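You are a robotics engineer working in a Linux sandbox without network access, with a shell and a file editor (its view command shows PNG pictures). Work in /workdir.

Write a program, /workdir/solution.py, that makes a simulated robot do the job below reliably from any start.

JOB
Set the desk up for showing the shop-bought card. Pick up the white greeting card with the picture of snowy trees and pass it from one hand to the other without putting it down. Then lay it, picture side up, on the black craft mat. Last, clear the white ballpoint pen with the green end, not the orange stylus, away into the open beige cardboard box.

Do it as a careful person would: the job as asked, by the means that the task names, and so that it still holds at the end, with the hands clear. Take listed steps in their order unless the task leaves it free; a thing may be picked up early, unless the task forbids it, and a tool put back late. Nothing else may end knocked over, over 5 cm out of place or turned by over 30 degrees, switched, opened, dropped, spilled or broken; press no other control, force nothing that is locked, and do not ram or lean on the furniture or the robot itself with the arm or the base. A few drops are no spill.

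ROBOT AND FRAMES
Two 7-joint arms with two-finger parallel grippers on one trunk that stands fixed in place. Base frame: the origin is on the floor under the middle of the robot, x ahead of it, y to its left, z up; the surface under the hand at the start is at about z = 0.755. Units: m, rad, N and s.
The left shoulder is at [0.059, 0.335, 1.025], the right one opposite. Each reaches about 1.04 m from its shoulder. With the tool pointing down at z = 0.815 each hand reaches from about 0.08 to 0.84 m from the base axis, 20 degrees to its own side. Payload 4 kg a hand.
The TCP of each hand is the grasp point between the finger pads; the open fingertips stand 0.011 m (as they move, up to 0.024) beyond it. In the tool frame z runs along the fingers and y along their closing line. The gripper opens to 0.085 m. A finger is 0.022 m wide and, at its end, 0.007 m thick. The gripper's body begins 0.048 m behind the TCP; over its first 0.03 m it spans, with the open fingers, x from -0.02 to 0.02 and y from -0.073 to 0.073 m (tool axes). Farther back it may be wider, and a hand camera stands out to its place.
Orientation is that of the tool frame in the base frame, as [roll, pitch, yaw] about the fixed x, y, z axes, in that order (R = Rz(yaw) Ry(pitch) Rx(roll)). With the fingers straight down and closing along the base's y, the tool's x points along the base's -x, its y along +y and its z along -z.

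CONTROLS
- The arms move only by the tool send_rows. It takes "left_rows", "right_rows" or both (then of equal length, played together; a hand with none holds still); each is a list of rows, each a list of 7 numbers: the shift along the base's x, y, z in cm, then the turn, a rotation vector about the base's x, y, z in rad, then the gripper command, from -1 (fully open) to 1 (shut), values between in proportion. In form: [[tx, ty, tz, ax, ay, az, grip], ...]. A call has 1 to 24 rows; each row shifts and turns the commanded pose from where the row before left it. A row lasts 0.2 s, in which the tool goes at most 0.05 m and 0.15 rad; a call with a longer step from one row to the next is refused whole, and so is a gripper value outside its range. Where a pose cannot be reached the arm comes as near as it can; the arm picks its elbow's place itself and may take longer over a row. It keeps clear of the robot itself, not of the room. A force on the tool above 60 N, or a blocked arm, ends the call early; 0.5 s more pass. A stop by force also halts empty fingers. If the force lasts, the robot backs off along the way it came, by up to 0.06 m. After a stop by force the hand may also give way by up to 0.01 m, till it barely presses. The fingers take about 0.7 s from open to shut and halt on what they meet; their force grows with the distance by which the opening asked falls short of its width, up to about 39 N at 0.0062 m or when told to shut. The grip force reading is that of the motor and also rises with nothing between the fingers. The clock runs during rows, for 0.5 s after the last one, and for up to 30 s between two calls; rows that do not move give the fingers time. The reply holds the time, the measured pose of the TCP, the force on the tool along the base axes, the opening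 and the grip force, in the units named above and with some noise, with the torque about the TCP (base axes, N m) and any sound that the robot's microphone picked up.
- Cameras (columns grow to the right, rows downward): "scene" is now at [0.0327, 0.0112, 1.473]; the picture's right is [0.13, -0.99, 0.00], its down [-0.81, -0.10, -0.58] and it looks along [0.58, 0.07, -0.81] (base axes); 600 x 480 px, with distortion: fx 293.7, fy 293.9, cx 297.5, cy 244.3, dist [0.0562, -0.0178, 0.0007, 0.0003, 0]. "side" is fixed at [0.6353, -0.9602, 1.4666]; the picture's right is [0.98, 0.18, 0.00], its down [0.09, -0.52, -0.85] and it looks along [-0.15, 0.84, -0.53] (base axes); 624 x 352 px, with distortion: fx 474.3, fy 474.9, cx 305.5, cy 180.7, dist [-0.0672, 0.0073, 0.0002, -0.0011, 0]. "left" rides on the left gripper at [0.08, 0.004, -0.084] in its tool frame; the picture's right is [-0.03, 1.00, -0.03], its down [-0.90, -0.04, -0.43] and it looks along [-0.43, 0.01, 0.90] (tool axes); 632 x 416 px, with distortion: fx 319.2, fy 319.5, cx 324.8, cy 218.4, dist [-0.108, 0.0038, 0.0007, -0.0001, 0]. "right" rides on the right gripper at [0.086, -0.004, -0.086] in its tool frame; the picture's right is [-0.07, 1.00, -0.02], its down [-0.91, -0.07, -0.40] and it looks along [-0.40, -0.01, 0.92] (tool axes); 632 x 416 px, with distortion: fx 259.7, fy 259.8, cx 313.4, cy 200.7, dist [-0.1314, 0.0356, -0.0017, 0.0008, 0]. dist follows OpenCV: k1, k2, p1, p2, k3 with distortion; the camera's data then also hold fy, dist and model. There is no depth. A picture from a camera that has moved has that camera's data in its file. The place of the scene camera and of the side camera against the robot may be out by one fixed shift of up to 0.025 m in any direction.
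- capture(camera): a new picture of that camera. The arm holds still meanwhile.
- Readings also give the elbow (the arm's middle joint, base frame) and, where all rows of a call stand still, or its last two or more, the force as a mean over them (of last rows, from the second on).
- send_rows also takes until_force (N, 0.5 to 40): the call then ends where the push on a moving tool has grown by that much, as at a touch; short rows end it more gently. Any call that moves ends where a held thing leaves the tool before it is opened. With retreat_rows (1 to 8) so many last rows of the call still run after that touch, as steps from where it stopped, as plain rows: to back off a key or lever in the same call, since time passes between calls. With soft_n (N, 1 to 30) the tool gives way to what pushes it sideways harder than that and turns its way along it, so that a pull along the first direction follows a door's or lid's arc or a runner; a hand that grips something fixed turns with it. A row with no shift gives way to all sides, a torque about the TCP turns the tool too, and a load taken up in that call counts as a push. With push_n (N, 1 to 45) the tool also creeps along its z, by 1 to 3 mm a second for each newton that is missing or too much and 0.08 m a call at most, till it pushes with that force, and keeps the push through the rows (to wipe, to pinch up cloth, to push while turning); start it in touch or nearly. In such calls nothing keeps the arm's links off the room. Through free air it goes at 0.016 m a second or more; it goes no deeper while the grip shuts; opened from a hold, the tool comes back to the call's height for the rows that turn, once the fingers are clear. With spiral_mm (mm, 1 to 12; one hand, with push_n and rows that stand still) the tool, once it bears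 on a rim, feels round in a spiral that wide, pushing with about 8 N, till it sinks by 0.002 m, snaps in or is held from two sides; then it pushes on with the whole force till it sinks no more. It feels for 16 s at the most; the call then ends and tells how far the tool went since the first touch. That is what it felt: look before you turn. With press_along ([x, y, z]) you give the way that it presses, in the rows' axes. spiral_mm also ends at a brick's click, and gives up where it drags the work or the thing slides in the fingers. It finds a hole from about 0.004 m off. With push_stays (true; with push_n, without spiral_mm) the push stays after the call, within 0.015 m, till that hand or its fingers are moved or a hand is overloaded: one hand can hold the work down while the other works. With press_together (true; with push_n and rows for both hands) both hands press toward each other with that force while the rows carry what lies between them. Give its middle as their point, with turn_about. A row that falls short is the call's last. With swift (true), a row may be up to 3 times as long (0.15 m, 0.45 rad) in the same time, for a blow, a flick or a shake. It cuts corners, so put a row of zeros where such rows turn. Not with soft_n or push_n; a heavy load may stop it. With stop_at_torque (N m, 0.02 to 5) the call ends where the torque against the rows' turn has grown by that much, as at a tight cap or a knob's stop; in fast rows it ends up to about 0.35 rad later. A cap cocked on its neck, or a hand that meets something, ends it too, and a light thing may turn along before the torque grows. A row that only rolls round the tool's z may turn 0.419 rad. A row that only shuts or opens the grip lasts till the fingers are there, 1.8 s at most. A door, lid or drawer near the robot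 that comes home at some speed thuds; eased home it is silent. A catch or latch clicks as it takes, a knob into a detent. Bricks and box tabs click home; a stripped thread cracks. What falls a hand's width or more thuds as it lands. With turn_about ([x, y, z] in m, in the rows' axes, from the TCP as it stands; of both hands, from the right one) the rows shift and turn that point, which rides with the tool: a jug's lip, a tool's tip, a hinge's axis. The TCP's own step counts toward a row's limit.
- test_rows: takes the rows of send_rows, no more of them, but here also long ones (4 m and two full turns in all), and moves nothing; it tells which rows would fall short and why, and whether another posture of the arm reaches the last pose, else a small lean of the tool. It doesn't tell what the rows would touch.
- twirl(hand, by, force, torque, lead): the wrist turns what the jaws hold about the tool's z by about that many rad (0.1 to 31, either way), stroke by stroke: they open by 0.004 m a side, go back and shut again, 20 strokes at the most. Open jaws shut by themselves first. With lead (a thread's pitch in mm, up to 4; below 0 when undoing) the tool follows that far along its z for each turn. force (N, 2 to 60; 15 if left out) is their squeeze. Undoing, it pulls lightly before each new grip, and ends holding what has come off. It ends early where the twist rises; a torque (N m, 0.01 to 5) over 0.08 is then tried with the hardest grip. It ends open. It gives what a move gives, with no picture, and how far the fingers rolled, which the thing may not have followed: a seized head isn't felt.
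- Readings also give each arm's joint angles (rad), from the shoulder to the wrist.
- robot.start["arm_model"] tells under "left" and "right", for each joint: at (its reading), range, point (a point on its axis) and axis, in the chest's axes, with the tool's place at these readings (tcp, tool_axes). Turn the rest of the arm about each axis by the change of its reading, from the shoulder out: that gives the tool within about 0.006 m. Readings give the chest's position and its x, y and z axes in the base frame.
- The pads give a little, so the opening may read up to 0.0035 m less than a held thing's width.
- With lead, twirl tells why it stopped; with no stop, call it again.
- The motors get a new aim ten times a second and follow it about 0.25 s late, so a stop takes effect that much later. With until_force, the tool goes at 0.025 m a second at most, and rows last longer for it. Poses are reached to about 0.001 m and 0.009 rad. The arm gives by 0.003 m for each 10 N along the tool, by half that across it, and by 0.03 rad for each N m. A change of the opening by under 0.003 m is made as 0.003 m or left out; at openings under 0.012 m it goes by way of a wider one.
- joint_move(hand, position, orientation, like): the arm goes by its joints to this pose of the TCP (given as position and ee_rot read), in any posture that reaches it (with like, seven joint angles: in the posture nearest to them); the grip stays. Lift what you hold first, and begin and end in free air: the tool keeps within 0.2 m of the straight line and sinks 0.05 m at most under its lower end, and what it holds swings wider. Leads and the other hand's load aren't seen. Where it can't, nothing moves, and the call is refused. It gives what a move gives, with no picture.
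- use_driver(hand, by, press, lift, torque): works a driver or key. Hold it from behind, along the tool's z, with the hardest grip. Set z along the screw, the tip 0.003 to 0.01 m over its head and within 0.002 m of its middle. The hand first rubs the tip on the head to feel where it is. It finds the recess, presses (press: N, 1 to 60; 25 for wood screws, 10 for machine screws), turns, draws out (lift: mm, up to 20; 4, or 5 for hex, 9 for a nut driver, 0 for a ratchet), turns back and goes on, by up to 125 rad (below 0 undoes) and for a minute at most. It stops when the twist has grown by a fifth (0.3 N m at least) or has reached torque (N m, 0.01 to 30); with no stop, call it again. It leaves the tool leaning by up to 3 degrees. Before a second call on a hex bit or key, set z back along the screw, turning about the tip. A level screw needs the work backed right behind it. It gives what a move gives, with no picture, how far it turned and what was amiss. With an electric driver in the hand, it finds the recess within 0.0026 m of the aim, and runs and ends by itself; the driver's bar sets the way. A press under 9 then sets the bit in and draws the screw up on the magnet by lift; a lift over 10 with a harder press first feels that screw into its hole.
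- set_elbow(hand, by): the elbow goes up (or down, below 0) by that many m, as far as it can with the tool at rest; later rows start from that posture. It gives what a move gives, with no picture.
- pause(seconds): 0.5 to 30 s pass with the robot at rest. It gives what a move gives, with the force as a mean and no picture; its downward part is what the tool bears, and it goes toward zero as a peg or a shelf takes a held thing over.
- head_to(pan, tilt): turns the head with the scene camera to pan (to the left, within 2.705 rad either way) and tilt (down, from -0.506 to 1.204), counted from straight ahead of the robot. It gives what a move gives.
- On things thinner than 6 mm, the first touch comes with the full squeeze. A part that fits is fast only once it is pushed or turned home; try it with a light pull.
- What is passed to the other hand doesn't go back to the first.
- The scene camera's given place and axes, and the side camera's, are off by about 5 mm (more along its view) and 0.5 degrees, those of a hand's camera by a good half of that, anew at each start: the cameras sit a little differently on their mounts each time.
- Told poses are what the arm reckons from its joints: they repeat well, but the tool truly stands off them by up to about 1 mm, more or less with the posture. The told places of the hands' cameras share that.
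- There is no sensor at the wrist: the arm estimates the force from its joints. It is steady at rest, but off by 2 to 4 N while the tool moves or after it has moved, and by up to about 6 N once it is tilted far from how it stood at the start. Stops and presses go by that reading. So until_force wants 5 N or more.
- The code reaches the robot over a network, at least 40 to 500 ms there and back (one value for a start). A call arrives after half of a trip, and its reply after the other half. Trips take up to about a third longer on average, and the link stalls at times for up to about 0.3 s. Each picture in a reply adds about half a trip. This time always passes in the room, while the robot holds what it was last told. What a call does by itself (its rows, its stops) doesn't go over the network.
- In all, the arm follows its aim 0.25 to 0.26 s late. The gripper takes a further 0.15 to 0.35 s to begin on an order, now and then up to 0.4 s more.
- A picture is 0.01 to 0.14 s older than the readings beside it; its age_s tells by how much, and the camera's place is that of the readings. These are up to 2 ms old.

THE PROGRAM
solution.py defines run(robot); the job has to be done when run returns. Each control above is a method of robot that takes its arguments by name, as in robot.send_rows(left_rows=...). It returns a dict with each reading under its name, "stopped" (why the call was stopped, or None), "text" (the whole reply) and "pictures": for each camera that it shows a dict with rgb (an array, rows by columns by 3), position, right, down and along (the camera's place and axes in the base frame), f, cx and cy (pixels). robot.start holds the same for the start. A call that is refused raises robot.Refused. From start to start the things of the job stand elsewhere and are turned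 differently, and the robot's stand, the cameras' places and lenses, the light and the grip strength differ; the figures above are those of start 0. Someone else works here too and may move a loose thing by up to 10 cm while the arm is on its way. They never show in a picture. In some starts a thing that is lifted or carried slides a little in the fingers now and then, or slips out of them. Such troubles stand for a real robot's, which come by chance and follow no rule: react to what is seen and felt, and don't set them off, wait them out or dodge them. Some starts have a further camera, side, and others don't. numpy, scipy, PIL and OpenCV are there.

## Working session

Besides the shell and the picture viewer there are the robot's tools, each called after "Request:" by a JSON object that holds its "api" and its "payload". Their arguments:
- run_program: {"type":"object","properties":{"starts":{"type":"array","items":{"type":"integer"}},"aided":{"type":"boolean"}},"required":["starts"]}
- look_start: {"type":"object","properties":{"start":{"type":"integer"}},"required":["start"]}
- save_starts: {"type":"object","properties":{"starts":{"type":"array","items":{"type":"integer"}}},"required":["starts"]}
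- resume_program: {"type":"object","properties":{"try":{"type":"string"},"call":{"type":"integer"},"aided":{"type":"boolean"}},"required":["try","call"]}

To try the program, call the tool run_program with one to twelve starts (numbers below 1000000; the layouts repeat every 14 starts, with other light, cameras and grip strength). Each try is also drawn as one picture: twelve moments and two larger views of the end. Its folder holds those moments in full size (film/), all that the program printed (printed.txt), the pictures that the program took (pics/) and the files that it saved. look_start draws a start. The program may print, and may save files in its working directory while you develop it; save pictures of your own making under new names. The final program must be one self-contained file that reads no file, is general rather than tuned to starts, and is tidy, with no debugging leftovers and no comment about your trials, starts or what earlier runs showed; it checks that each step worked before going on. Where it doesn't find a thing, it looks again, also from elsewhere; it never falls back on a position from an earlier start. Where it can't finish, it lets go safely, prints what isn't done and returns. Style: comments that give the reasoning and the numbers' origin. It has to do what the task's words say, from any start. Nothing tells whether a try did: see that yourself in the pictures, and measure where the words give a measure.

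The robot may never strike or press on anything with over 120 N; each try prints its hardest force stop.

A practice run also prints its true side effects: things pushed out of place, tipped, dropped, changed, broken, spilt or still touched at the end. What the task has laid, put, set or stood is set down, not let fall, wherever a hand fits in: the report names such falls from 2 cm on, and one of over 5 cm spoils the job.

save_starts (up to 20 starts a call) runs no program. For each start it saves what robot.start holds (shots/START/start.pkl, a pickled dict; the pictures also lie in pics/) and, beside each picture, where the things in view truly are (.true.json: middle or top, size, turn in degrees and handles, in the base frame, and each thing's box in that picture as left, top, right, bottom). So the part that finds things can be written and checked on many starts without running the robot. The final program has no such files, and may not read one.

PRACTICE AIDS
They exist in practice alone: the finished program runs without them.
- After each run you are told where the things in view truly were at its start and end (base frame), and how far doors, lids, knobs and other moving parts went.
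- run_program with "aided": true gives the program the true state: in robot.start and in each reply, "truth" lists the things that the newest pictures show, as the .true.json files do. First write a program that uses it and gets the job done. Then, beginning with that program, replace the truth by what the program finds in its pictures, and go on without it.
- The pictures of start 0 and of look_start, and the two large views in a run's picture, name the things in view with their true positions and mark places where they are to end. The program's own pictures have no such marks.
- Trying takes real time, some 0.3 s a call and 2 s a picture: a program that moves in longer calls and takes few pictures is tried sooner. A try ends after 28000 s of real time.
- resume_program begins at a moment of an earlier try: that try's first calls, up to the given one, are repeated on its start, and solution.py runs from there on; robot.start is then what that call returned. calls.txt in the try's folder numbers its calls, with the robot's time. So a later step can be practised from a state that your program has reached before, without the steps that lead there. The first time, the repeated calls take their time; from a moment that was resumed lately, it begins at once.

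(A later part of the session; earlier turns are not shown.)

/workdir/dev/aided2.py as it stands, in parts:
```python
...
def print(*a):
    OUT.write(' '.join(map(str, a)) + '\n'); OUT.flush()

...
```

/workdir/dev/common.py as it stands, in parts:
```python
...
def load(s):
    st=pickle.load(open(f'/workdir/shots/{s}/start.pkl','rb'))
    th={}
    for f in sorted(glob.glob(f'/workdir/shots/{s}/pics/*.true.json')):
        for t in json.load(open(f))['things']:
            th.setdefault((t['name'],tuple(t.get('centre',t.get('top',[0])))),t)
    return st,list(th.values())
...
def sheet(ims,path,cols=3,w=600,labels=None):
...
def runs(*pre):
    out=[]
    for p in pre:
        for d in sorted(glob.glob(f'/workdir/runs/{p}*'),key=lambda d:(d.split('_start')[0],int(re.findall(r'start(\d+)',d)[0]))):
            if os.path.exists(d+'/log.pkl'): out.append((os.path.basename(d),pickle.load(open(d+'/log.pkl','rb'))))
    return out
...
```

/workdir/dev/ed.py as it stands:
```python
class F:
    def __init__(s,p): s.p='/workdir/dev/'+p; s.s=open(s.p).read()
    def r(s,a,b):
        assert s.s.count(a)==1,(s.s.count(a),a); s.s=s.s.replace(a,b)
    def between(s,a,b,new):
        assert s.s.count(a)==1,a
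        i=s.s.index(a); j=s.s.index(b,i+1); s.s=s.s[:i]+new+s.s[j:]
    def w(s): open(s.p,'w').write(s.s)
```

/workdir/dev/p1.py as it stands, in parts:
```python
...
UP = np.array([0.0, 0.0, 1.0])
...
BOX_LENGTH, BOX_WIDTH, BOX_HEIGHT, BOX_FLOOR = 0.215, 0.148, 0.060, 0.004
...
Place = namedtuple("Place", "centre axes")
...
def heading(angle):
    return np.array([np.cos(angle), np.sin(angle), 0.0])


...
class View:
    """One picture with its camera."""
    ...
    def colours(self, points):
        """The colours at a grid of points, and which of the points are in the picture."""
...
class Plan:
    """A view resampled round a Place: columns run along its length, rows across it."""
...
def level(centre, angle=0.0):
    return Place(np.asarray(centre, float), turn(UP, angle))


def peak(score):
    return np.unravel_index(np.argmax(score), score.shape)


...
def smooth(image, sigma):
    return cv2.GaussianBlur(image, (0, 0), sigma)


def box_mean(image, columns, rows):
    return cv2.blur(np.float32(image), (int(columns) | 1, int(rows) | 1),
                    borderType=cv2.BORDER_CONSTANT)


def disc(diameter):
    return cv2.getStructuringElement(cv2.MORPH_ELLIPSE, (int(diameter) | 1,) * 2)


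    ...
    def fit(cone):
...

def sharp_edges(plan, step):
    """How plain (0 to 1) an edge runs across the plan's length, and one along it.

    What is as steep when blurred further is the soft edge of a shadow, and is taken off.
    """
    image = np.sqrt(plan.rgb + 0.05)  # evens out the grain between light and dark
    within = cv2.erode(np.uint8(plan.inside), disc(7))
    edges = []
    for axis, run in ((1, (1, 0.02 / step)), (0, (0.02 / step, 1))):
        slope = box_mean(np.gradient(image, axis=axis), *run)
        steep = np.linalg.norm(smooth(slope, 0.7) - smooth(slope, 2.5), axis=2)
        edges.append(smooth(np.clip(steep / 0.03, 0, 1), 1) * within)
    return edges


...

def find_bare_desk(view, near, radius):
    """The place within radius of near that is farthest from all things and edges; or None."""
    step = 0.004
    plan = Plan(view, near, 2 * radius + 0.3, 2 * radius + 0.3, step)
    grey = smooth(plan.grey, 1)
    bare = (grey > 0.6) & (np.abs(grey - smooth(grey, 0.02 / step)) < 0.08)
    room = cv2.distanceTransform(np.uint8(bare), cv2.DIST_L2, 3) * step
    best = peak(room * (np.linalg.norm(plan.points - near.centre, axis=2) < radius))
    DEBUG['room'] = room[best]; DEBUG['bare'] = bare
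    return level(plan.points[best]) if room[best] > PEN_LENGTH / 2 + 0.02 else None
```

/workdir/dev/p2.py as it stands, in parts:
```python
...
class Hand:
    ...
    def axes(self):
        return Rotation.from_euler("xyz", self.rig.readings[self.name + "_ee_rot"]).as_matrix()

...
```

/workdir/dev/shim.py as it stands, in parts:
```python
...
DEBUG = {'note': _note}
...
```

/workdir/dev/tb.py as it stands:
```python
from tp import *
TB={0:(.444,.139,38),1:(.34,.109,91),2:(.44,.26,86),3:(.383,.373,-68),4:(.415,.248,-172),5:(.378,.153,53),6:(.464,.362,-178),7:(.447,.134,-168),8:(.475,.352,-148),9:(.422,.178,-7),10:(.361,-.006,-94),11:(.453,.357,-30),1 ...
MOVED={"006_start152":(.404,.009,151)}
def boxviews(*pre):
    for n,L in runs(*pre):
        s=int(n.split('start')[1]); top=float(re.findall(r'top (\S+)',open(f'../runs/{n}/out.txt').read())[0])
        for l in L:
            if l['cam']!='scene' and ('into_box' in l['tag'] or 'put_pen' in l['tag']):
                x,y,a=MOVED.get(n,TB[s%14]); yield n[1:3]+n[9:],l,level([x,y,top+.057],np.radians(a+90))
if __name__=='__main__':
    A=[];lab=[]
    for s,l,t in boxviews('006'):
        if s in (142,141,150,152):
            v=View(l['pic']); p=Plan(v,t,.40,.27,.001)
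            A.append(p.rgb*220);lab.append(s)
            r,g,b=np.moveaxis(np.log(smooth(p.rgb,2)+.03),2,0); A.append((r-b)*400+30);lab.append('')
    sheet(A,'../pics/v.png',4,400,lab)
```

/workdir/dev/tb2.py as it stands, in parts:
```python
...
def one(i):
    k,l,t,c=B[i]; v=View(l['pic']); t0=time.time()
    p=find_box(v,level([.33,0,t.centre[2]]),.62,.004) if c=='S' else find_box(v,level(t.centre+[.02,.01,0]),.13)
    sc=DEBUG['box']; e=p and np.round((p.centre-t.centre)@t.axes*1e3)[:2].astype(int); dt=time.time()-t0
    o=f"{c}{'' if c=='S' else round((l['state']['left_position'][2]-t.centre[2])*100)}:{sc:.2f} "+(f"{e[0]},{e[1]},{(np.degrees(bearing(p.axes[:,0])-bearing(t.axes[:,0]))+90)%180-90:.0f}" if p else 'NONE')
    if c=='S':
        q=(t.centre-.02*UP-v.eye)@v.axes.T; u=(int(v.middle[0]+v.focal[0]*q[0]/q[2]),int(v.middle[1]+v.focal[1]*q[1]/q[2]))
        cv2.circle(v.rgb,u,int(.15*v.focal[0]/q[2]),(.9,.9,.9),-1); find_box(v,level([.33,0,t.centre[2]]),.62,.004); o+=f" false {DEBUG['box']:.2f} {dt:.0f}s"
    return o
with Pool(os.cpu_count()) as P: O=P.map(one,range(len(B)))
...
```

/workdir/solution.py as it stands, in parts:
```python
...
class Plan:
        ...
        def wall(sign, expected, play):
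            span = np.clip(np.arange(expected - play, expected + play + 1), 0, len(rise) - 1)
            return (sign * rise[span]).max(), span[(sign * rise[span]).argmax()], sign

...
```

View /workdir/pics/v.png

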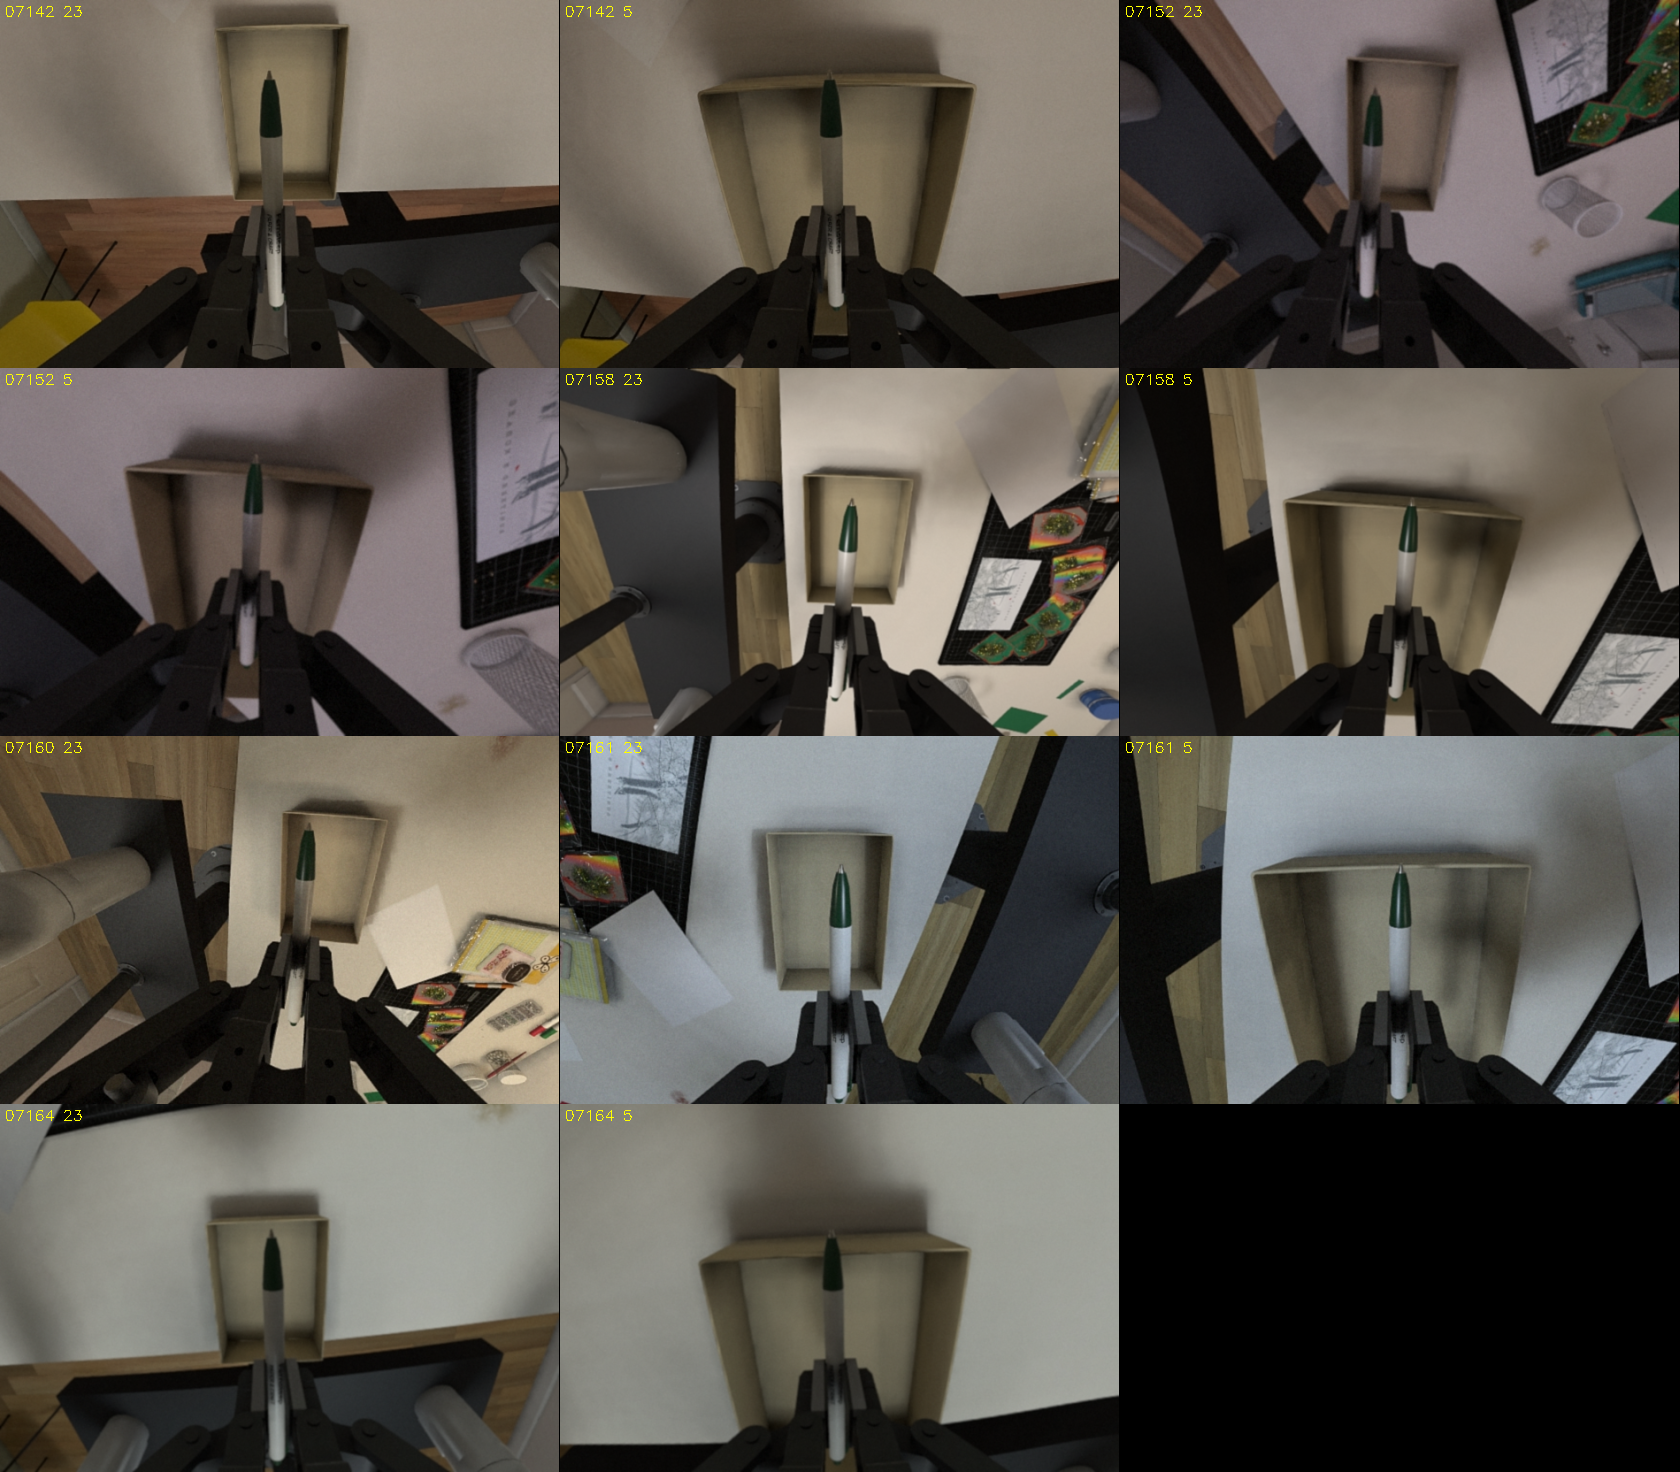

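```bash
cd /workdir/dev && cat > v2.py <<'E'
from tb import *
o=[]
def f(pic,st,h):
    v=View(pic); R=Rotation.from_euler('xyz',st[h+'_ee_rot']).as_matrix(); p=np.array(st[h+'_position'])
    xs=np.arange(0,.3,.002); pts=p+np.stack([xs,0*xs,0*xs+.23],1)@R.T
    ins=v.colours(pts[None])[1][0]; c=R.T@(v.eye-p)
    return round(xs[ins].max(),3), round(c[0]+(.011-c[0])*(.23-c[2])/(.024-c[2]),3)
for s in range(20):
    st,_=load(s)
    for h in ('left','right'): o.append(f(st['pictures'][h],st,h))
for n,L in runs('004','005','006','007'):
    for h in ('left','right'):
        l=[x for x in L if x['cam']==h][0]; o.append(f(l['pic'],l['state'],h))
o=np.array(sorted(set(o))); print(o[:14].tolist()); print(np.percentile(o[:,0],[0,10,50,90,100]),np.percentile(o[:,1],[0,10,50,90,100]),np.percentile(o[:,0]-o[:,1],[0,10,50,90,100]))
E
python3 v2.py
```

```text
[[0.098, -0.119], [0.11, -0.129], [0.118, -0.127], [0.122, -0.12], [0.126, -0.117], [0.128, -0.129], [0.128, -0.12], [0.13, -0.128], [0.13, -0.126], [0.13, -0.119], [0.132, -0.117], [0.132, -0.115], [0.134, -0.132], [0.134, -0.13]]
[0.098 0.13  0.156 0.192 0.214] [-0.133 -0.13  -0.123 -0.116 -0.111] [0.217 0.25  0.28  0.311 0.347]
```

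```bash
cd /workdir/dev && cp p1.py p1_v2.py && cp p2.py p2_v2.py && cat > e1.py <<'E'
from ed import F
f=F('p1.py')
f.between('def sharp_edges(plan, step):','def find_bare_desk(','''def log_colours(plan):
    return np.moveaxis(np.log(smooth(plan.rgb, 1) + 0.03), 2, 0)


def well_inside(plan):
    """Leaves out the cells in which the picture's border would count as an edge."""
    return cv2.erode(np.uint8(plan.inside), disc(9))


def hue_walls(view, rim, extent, step):
    """For each cell, how plainly (0 to 1) the hue changes at all four walls of a box round it.

    Outward over the rim the hue turns bluer at once, which it does at no crease or shadow.
    """
    plan = Plan(view, rim, extent, extent, step)
    red, _, blue = log_colours(plan)
    across, along = (np.clip(rise / 0.1, -1, 1) * well_inside(plan)
                     for rise in np.gradient(blue - red))
    ends = box_mean(along, 1, 0.9 * BOX_WIDTH / step)
    sides = box_mean(across, 0.9 * BOX_LENGTH / step, 1)
    slack = round(0.028 / step)  # of each wall's place, for the box's size and height
    walls = [np.roll(maximum_filter1d(sign * rise, slack, axis), -sign * round(size / 2 / step), axis)
             for rise, size, axis in ((ends, BOX_LENGTH, 1), (sides, BOX_WIDTH, 0))
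             for sign in (-1, 1)]
    return np.prod(np.maximum(walls, 0.1), axis=0) ** 0.25


def sharp_edges(plan, step):
    """How plain (0 to 1) an edge runs across the plan's length, and one along it.

    What is as steep when blurred further is the soft edge of a shadow, and is taken off.
    """
    image = np.sqrt(plan.rgb + 0.05)  # evens out the grain between light and dark
    edges = []
    for axis, run in ((1, (1, 0.02 / step)), (0, (0.02 / step, 1))):
        slope = box_mean(np.gradient(image, axis=axis) * well_inside(plan)[..., None], *run)
        steep = np.linalg.norm(smooth(slope, 0.7) - smooth(slope, 2.5), axis=2)
        edges.append(smooth(np.clip(steep / EDGE, 0, 1), 1))
    return edges
EDGE = 0.04


def sharp_walls(view, rim, extent, step):
    """Like hue_walls, by the edges of rim and floor: exact, but only from above and close by."""
    def facing(edges, size, axis):
        """The weaker of the two walls round each cell, for a size within 8 % of the usual one."""
        halves = range(round(0.46 * size / step), round(0.54 * size / step) + 1)
        return np.max([np.sqrt(np.abs(np.roll(edges, half, axis) * np.roll(edges, -half, axis)))
                       for half in halves], axis=0)

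    floor = Place(rim.centre - (BOX_HEIGHT - BOX_FLOOR) * UP, rim.axes)
    ends, sides = np.average([sharp_edges(Plan(view, place, extent, extent, step), step)
                              for place in (rim, floor)], axis=0, weights=[2, 1])
    return np.sqrt(facing(box_mean(ends, 1, 0.9 * BOX_WIDTH / step), BOX_LENGTH, 1)
                   * facing(box_mean(sides, 0.9 * BOX_LENGTH / step, 1), BOX_WIDTH, 0))


def find_box(view, near, radius, close=False):
    """The beige rectangle with four walls whose rim is in the plane of near; or None."""
    walls, step, least = (sharp_walls, 0.002, 0.05) if close else (hue_walls, 0.004, 0.27)

    def best_at(centre, angle, reach):
        rim, extent = level(centre, angle), 2 * reach + 1.2 * BOX_LENGTH
        plan = Plan(view, rim, extent, extent, step)
        red, green, blue = log_colours(plan)
        # Cardboard lacks blue; most wood lacks green as well.
        beige = (red - blue > 0.1) & (red - green < 1.1 * (green - blue)) & (red > green - 0.05)
        filled = box_mean(beige & (red > -1.6), 0.9 * BOX_LENGTH / step, 0.9 * BOX_WIDTH / step)
        # From close by the fingers and the pen hide up to 40 % of it.
        score = np.minimum(filled / (0.6 if close else 1), 1) * walls(view, rim, extent, step)
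        best = peak(score * (np.linalg.norm(plan.points - centre, axis=2) < reach))
        return score[best], plan.points[best], angle

    _, centre, angle = max((best_at(near.centre, radians(degrees), radius)
                            for degrees in range(0, 180, 4)), key=lambda fit: fit[0])
    score, centre, angle = max((best_at(centre, angle + radians(degrees), 0.04)
                                for degrees in range(-3, 4)), key=lambda fit: fit[0])
    DEBUG['box'] = score
    return level(centre, angle) if score > least else None


def box_stayed(view, box):
    """Whether a view from just above the box shows the far wall and both sides where they were."""
    step = 0.002
    # The far half of the box and 10 mm round it; the hand hides the rest.
    half = Place(box.centre + (BOX_LENGTH / 4 + 0.01) * box.axes[:, 0], box.axes)
    ends, sides = sharp_edges(Plan(view, half, BOX_LENGTH / 2 + 0.02, BOX_WIDTH + 0.04, step), step)
    walls = ends[15:-15, -16:-4].mean(0), sides[5:15, :-15].mean(1), sides[-15:-5, :-15].mean(1)
    DEBUG['stayed'] = [round(float(wall.max()), 2) for wall in walls]
    return all(wall.max() > 0.35 for wall in walls)


''')
f.w()
s=open('tb2.py').read()
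s=s.replace("find_box(v,level([.33,0,t.centre[2]]),.62,.004)","find_box(v,level([.33,0,t.centre[2]]),.62)").replace("level(t.centre+[.02,.01,0]),.13)","level(t.centre+[.02,.01,0]),.13,True)")
s=s.replace("v=View(l['pic']); t0=time.time()\n","""v=View(l['pic']); t0=time.time()
    if c=='H' and l['state']['left_position'][2]-t.centre[2]<.12:
        R=Rotation.from_euler('xyz',l['state']['left_ee_rot']).as_matrix(); fl=np.sign(R[:,0]@t.axes[:,0]); t=Place(t.centre,t.axes*[fl,fl,1])
        box_stayed(v,t); o=f"L{round((l['state']['left_position'][2]-t.centre[2])*100)}:{DEBUG['stayed']}"; w=[]
        for r in (.03,.04,.05,.06,.07,.08,.1):
            for a in np.arange(0,6.28,.2): box_stayed(v,Place(t.centre+r*heading(a),t.axes)); w.append(min(DEBUG['stayed']))
        return o+f" {max(w):.2f} {np.mean(np.array(w)>.35):.2f}"
""")
open('tb2.py','w').write(s)
E
python3 e1.py; time python3 tb2.py
```

```text
051000 H15:.66 -1,2,1 | H15:.71 -3,2,-1 | S:.70 17,-15,-1 false .28 1s
052001 H15:.59 1,0,0 | H15:.63 1,0,-1 | S:.46 3,-24,-2 false .38 1s
053002 H15:.37 25,-4,-1 | H15:.38 11,-4,-1 | S:.70 9,5,0 false .57 1s
054003 H15:.35 -7,4,-1 | H15:.37 -29,-25,-90 | S:.54 11,5,-2 false .17 1s
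055004 H15:.44 21,0,0 | H15:.66 -1,0,0 | S:.58 13,-11,0 false .33 1s
056005 H15:.63 1,0,0 | H15:.67 -1,2,1 | S:.45 0,-19,-3 false .44 1s
057006 H15:.40 17,-2,0 | H15:.59 1,-2,1 | S:.51 9,-11,0 false .35 1s
058007 H15:.61 5,0,0 | H15:.64 3,0,0 | S:.62 7,-8,-1 false .23 1s
06140 H15:.48 96,65,53 | H15:.45 14,0,1 | S:.63 13,7,-1 false .48 1s
06141 H15:.62 -2,-2,-1 | H15:.66 -4,-4,-1 | S:.46 -10,-3,-1 false .29 1s
06142 H15:.38 95,3,0 | H15:.41 95,3,2 | S:.65 16,-5,-1 false .33 1s
06143 H15:.53 -4,1,-1 | H15:.55 -6,1,0 | S:.59 0,5,1 false .39 1s
06144 H15:.59 -2,-1,-1 | H15:.70 -4,1,0 | S:.43 -6,-11,0 false .40 1s
06145 H15:.52 4,-2,0 | H15:.55 4,-2,0 | S:.65 -3,16,-1 false .35 1s
06147 H15:.66 5,2,1 | H15:.70 3,4,1 | S:.57 2,-2,0 false .32 1s
06148 H15:.63 3,0,0 | H15:.69 3,0,0 | S:.54 0,-17,1 false .22 1s
06149 H15:.62 -6,3,0 | H15:.67 0,3,0 | S:.65 -15,5,0 false .33 1s
06150 H15:.46 -9,1,1 | H15:.71 -19,1,0 | S:.63 -3,0,0 false .26 1s
06151 H21:.37 -15,2,0 | H21:.45 -7,2,0 | S:.44 -19,16,0 false .34 1s
06152 H15:.54 -4,1,1 | H15:.49 3,2,1 | S:.70 4,-17,0 false .39 1s
07142 H23:.63 -3,1,0 | H23:.56 -3,1,0 | H23:.53 -1,1,0 | L10:[.75, .94, .68] .44 .01 | L5:[.76, .87, .68] .38 .02 | H23:.68 -3,1,-1 | S:.65 16,-5,-1 false .33 1s
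07152 H23:.52 -6,3,0 | H23:.57 -10,3,0 | H23:.51 -4,7,0 | L10:[.66, .46, .79] .47 .07 | L5:[.76, .88, .87] .65 .15 | H23:.70 -4,2,0 | S:.70 4,-17,0 false .39 1s
07158 H23:.73 -6,1,0 | H23:.70 -2,1,0 | L10:[.92, .51, .86] .62 .10 | L5:[.84, .89, .97] .56 .18 | H23:.76 -2,1,0 | S:.53 6,-7,-2 false .33 1s
07160 H23:.64 -3,0,0 | H23:.59 -7,2,0 | H23:.64 -3,0,0 | H23:.57 -9,0,1 | S:.52 9,-15,0 false .41 1s
07161 H23:.65 2,-3,-1 | L10:[.88, .51, .93] .54 .08 | L5:[.89, .57, .97] .62 .17 | H23:.75 0,3,-1 | S:.46 -7,6,0 false .37 1s
07164 H23:.64 -3,1,1 | L10:[.62, .88, .71] .33 .00 | L5:[.57, .85, .78] .43 .01 | H23:.70 -3,1,0 | H23:.69 -1,1,0 | S:.75 5,0,0 false .38 1s
real	1m18.325s
user	2m27.821s
sys	0m0.503s
```

```bash
cd /workdir/dev && cat > v3.py <<'E'
from tb import *
A=[];lab=[]
for s,l,t in boxviews('007'):
    h=round((l['state']['left_position'][2]-t.centre[2])*100)
    if h!=5: continue
    v=View(l['pic']); R=Rotation.from_euler('xyz',l['state']['left_ee_rot']).as_matrix(); fl=np.sign(R[:,0]@t.axes[:,0]); t=Place(t.centre,t.axes*[fl,fl,1])
    p=Plan(v,t,.36,.28,.002); e,si=sharp_edges(p,.002)
    A+=[p.rgb*220,np.dstack([e,si,0*e])*255]; lab+=[s,'']
    w=[]
    for r in (.03,.04,.05,.06,.07,.08,.1):
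        for a in np.arange(0,6.28,.2):
            if box_stayed(v,Place(t.centre+t.axes@(r*heading(a)),t.axes)): w.append(tuple(int(x) for x in np.round(r*heading(a)*100)[:2]))
    print(s,w[::2])
sheet(A,'../pics/v.png',4,330,lab)
E
python3 v3.py
```

```text
07142 [(3, -1), (-8, 0)]
07152 [(3, 0), (3, 1), (1, 3), (0, 3), (2, -2), (3, -1), (1, 4), (-1, 4), (1, 5), (2, 6), (0, 6), (3, 7), (0, 7), (1, -7), (1, 8), (-1, -8), (2, -8)]
07158 [(3, 0), (3, 1), (2, 2), (1, 3), (0, 3), (-1, 3), (2, -2), (3, -1), (3, 3), (1, 4), (-1, 4), (2, 5), (0, 5), (-2, 5), (1, 6), (-1, 6), (1, 7), (-2, 7), (-1, -7), (1, 8), (-2, 8), (-1, -8)]
07161 [(2, 3), (1, 3), (-1, 3), (-2, 2), (1, 4), (0, 4), (-2, 4), (0, 5), (-2, 5), (0, 6), (-2, -6), (1, -6), (0, 7), (-1, -7), (1, 8), (-2, 8), (-8, 1), (-1, -8)]
07164 [(-3, 2)]
```

View /workdir/pics/v.png

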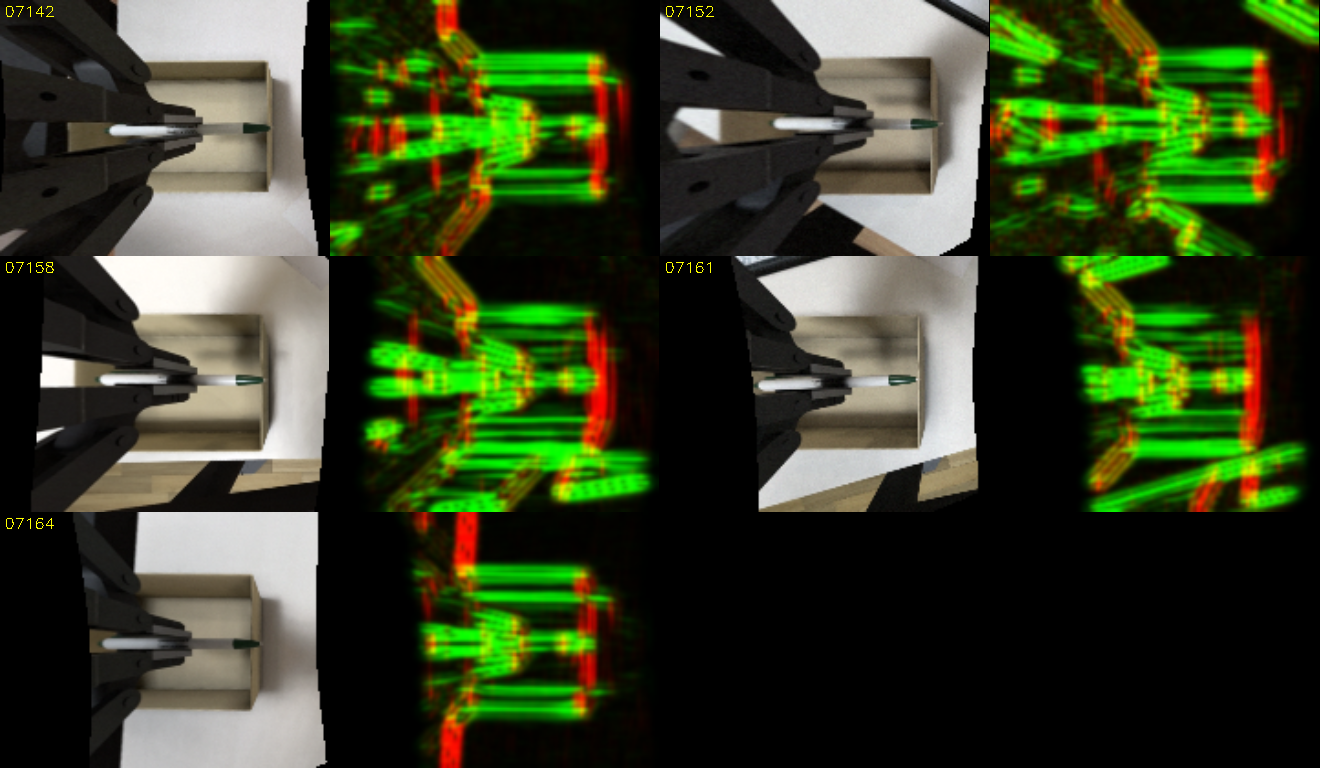

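```bash
cd /workdir/dev && cat > v4.py <<'E'
from tb import *
def sameness(before, after, place, length, width):
    a,b=(np.clip(smooth(p.rgb,S1)-smooth(p.rgb,S2),-C,C) for p in (Plan(v,place,length,width,.002) for v in (before,after)))
    return (a*b).sum()/np.sqrt((a*a).sum()*(b*b).sum()+1e-12)
def st(before,after,box):
    return [round(float(sameness(before,after,Place(box.centre+box.axes@[x,y,0],box.axes),l,w)),2) for x,y,l,w in ((BOX_LENGTH/2,0,.04,.12),(.05,BOX_WIDTH/2,.08,.024),(.05,-BOX_WIDTH/2,.08,.024))]
B=list(boxviews('007'))
for S1,S2,C in ((1,3,.03),(1.5,4,.03),(1.5,6,.1)):
  print(S1,S2,C)
  for s,l,t in B:
    h=round((l['state']['left_position'][2]-t.centre[2])*100)
    if h==23: hi=View(l['pic'])
    if h!=5: continue
    v=View(l['pic']); R=Rotation.from_euler('xyz',l['state']['left_ee_rot']).as_matrix(); fl=np.sign(R[:,0]@t.axes[:,0]); t=Place(t.centre,t.axes*[fl,fl,1])
    o=st(hi,v,t); w=[]; e=v.eye.copy()
    for r in (.02,.03,.04,.05,.06,.07,.08,.1):
        for a in np.arange(0,6.28,.1):
            v.eye=e+r*heading(a); w.append(min(st(hi,v,t)))
    print(s,o,sorted(w)[-5:])
E
python3 v4.py
cat > v5.py <<'E'
from tb import *
A=[];lab=[]
for n,L in runs('005_start3002','005_start6005','006_start140','006_start144','007_start160','006_start152'):
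    s=int(n.split('start')[1]); top=float(re.findall(r'top (\S+)',open(f'../runs/{n}/out.txt').read())[0]); x,y,a=TB[s%14]
    t=level([x,y,top+.057]); v=View(L[0]['pic'])
    q=(t.centre-.02*UP-v.eye)@v.axes.T; u=(int(v.middle[0]+v.focal[0]*q[0]/q[2]),int(v.middle[1]+v.focal[1]*q[1]/q[2]))
    o=v.rgb.copy()
    cv2.circle(v.rgb,u,int(.15*v.focal[0]/q[2]),(.9,.9,.9),-1); p=find_box(v,level([.33,0,t.centre[2]]),.62)
    q=(p.centre-v.eye)@v.axes.T; u=(int(v.middle[0]+v.focal[0]*q[0]/q[2]),int(v.middle[1]+v.focal[1]*q[1]/q[2]))
    cv2.circle(o,u,8,(1,0,0),2); A.append(o*200); lab.append(f"{s} {DEBUG['box']:.2f} {np.round(p.centre,2)}")
sheet(A,'../pics/v.png',3,480,lab)
E
python3 v5.py
```

```text
1 3 0.03
07142 [0.36, 0.83, 0.88] [0.28, 0.29, 0.31, 0.32, 0.34]
07152 [0.32, 0.98, -0.4] [0.15, 0.16, 0.16, 0.19, 0.28]
07158 [0.59, 0.67, -0.72] [0.2, 0.21, 0.21, 0.22, 0.24]
07161 [0.02, 0.74, -0.03] [0.15, 0.19, 0.2, 0.21, 0.23]
07164 [0.45, 0.91, 0.96] [0.23, 0.23, 0.23, 0.24, 0.4]
1.5 4 0.03
07142 [0.39, 0.94, 0.94] [0.48, 0.5, 0.51, 0.52, 0.53]
07152 [0.3, 0.99, -0.34] [0.21, 0.23, 0.24, 0.26, 0.34]
07158 [0.57, 0.79, -0.62] [0.23, 0.26, 0.28, 0.29, 0.29]
07161 [0.01, 0.85, -0.19] [0.22, 0.23, 0.24, 0.27, 0.28]
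07164 [0.56, 0.94, 0.99] [0.32, 0.33, 0.34, 0.35, 0.42]
1.5 6 0.1
07142 [0.47, 0.96, 0.99] [0.58, 0.6, 0.61, 0.61, 0.61]
07152 [0.33, 0.99, -0.31] [0.28, 0.29, 0.3, 0.34, 0.39]
07158 [0.74, 0.92, -0.73] [0.14, 0.15, 0.15, 0.16, 0.2]
07161 [0.01, 0.92, -0.35] [0.29, 0.3, 0.3, 0.3, 0.34]
07164 [0.53, 0.97, 1.0] [0.34, 0.35, 0.4, 0.44, 0.49]
```

View /workdir/pics/v.png

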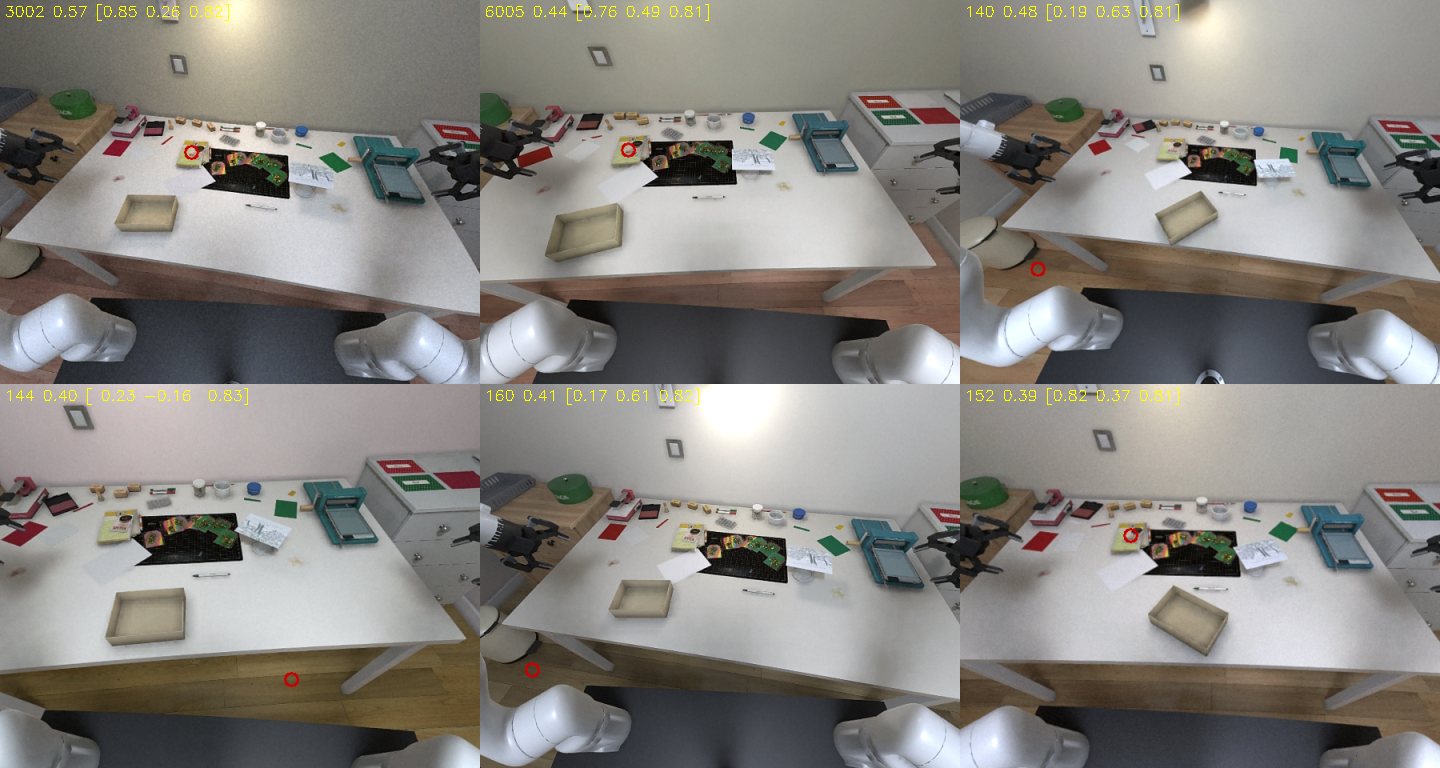

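```bash
cd /workdir/dev && cat > v6.py <<'E'
from tb import *
def stats(v,t):
    p=Plan(v,t,.19,.13,.004); r,g,b=log_colours(p)
    q=Plan(v,t,BOX_LENGTH+.12,BOX_WIDTH+.12,.004); R,G,B=log_colours(q); ring=np.ones(R.shape,bool); ring[10:-10,10:-10]=0
    return f"rb {np.round(np.percentile(r-b,[5,50,95]),2)} rg {np.round(np.percentile(r-g,[5,50,95]),2)} r {np.round(np.percentile(r,[5,50,95]),2)} ring {((abs(R-B)<.15)&(R>-.7))[ring].mean():.2f}".replace('0.','.')
for n,L in runs('005','006','007_start16'):
    s=int(n.split('start')[1]); top=float(re.findall(r'top (\S+)',open(f'../runs/{n}/out.txt').read())[0]); x,y,a=TB[s%14]
    v=View(L[0]['pic']); t=find_box(v,level([x,y,top+.057]),.05); o=stats(v,t)
    q=(t.centre-.02*UP-v.eye)@v.axes.T; u=(int(v.middle[0]+v.focal[0]*q[0]/q[2]),int(v.middle[1]+v.focal[1]*q[1]/q[2]))
    cv2.circle(v.rgb,u,int(.15*v.focal[0]/q[2]),(.9,.9,.9),-1); p=find_box(v,level([.33,0,t.centre[2]]),.62)
    print(s,o,' || '+f'{p.centre[0]:.2f} '+stats(v,p) if p and DEBUG['box']>.36 else '')
E
python3 v6.py
```

```text
1000 rb [.22 .24 .28] rg [.04 .05 .07] r [-.39 -.14 -.03] ring 1.00 
2001 rb [.14 .18 .26] rg [.02 .04 .07] r [-.71 -.32 -.14] ring .99  || 0.77 rb [.07 .24 .71] rg [-.03  .05  .17] r [-.89 -.1   .  ] ring .80
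3002 rb [.2  .24 .3 ] rg [.05 .07 .1 ] r [-.5  -.23 -.07] ring 1.00  || 0.85 rb [.12 .33 .99] rg [-.02  .05  .21] r [-.93 -.05  .05] ring .84
4003 rb [.22 .24 .29] rg [.04 .06 .07] r [-.69 -.27 -.11] ring 1.00 
5004 rb [.17 .18 .22] rg [.05 .06 .08] r [-.5  -.26 -.13] ring 1.00 
6005 rb [.21 .23 .3 ] rg [.04 .05 .07] r [-.74 -.3  -.13] ring 1.00  || 0.76 rb [.08 .25 .79] rg [-.04  .03  .18] r [-1.03 -.16 -.07] ring .84
7006 rb [.16 .18 .2 ] rg [.05 .07 .08] r [-.43 -.19 -.07] ring 1.00 
8007 rb [.23 .27 .33] rg [.07 .09 .12] r [-.69 -.29 -.1 ] ring .99 
140 rb [.18 .2  .22] rg [.04 .05 .06] r [-.39 -.17 -.06] ring .88  || 0.19 rb [.27 .49 .53] rg [.12 .21 .25] r [-.89 -.56 -.42] ring .60
141 rb [.19 .21 .25] rg [.05 .05 .06] r [-.63 -.35 -.23] ring .72 
142 rb [.19 .21 .22] rg [.03 .04 .05] r [-.48 -.16 -.07] ring .90 
143 rb [.18 .2  .21] rg [.05 .06 .07] r [-.57 -.28 -.17] ring .84  || 0.83 rb [.07 .25 .8 ] rg [-.02  .04  .2 ] r [-.68 -.02  .08] ring .83
144 rb [.17 .19 .2 ] rg [.04 .05 .05] r [-.42 -.2  -.13] ring .98  || 0.23 rb [.48 .55 .62] rg [.13 .15 .17] r [-.77 -.62 -.42] ring .37
145 rb [.22 .24 .27] rg [.04 .05 .06] r [-.49 -.21 -.09] ring .84 
147 rb [.2  .22 .24] rg [.05 .07 .07] r [-.44 -.19 -.09] ring 1.00 
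148 rb [.22 .24 .28] rg [.06 .07 .09] r [-.45 -.18 -.05] ring .96 
149 rb [.19 .2  .25] rg [.02 .02 .04] r [-.4  -.17 -.09] ring .91 
150 rb [.17 .18 .21] rg [.04 .04 .05] r [-.5  -.28 -.17] ring .79 
151 rb [.2  .23 .25] rg [.03 .04 .05] r [-.43 -.18 -.05] ring .92 
152 rb [.2  .22 .24] rg [.06 .07 .08] r [-.5  -.24 -.12] ring .95  || 0.82 rb [.08 .25 .72] rg [-.04  .05  .15] r [-.9  -.18 -.07] ring .79
160 rb [.15 .18 .22] rg [.04 .05 .07] r [-.55 -.29 -.17] ring 1.00  || 0.17 rb [.16 .38 .43] rg [.06 .12 .14] r [-1.12 -.89 -.63] ring .50
161 rb [.2  .21 .23] rg [.05 .05 .06] r [-.4  -.18 -.1 ] ring 1.00  || 0.23 rb [.41 .45 .49] rg [.1  .11 .12] r [-.96 -.8  -.56] ring .50
164 rb [.19 .21 .25] rg [.04 .04 .06] r [-.52 -.31 -.21] ring .79  || 0.80 rb [.07 .23 .69] rg [-.03  .05  .16] r [-1.06 -.19 -.09] ring .81
```

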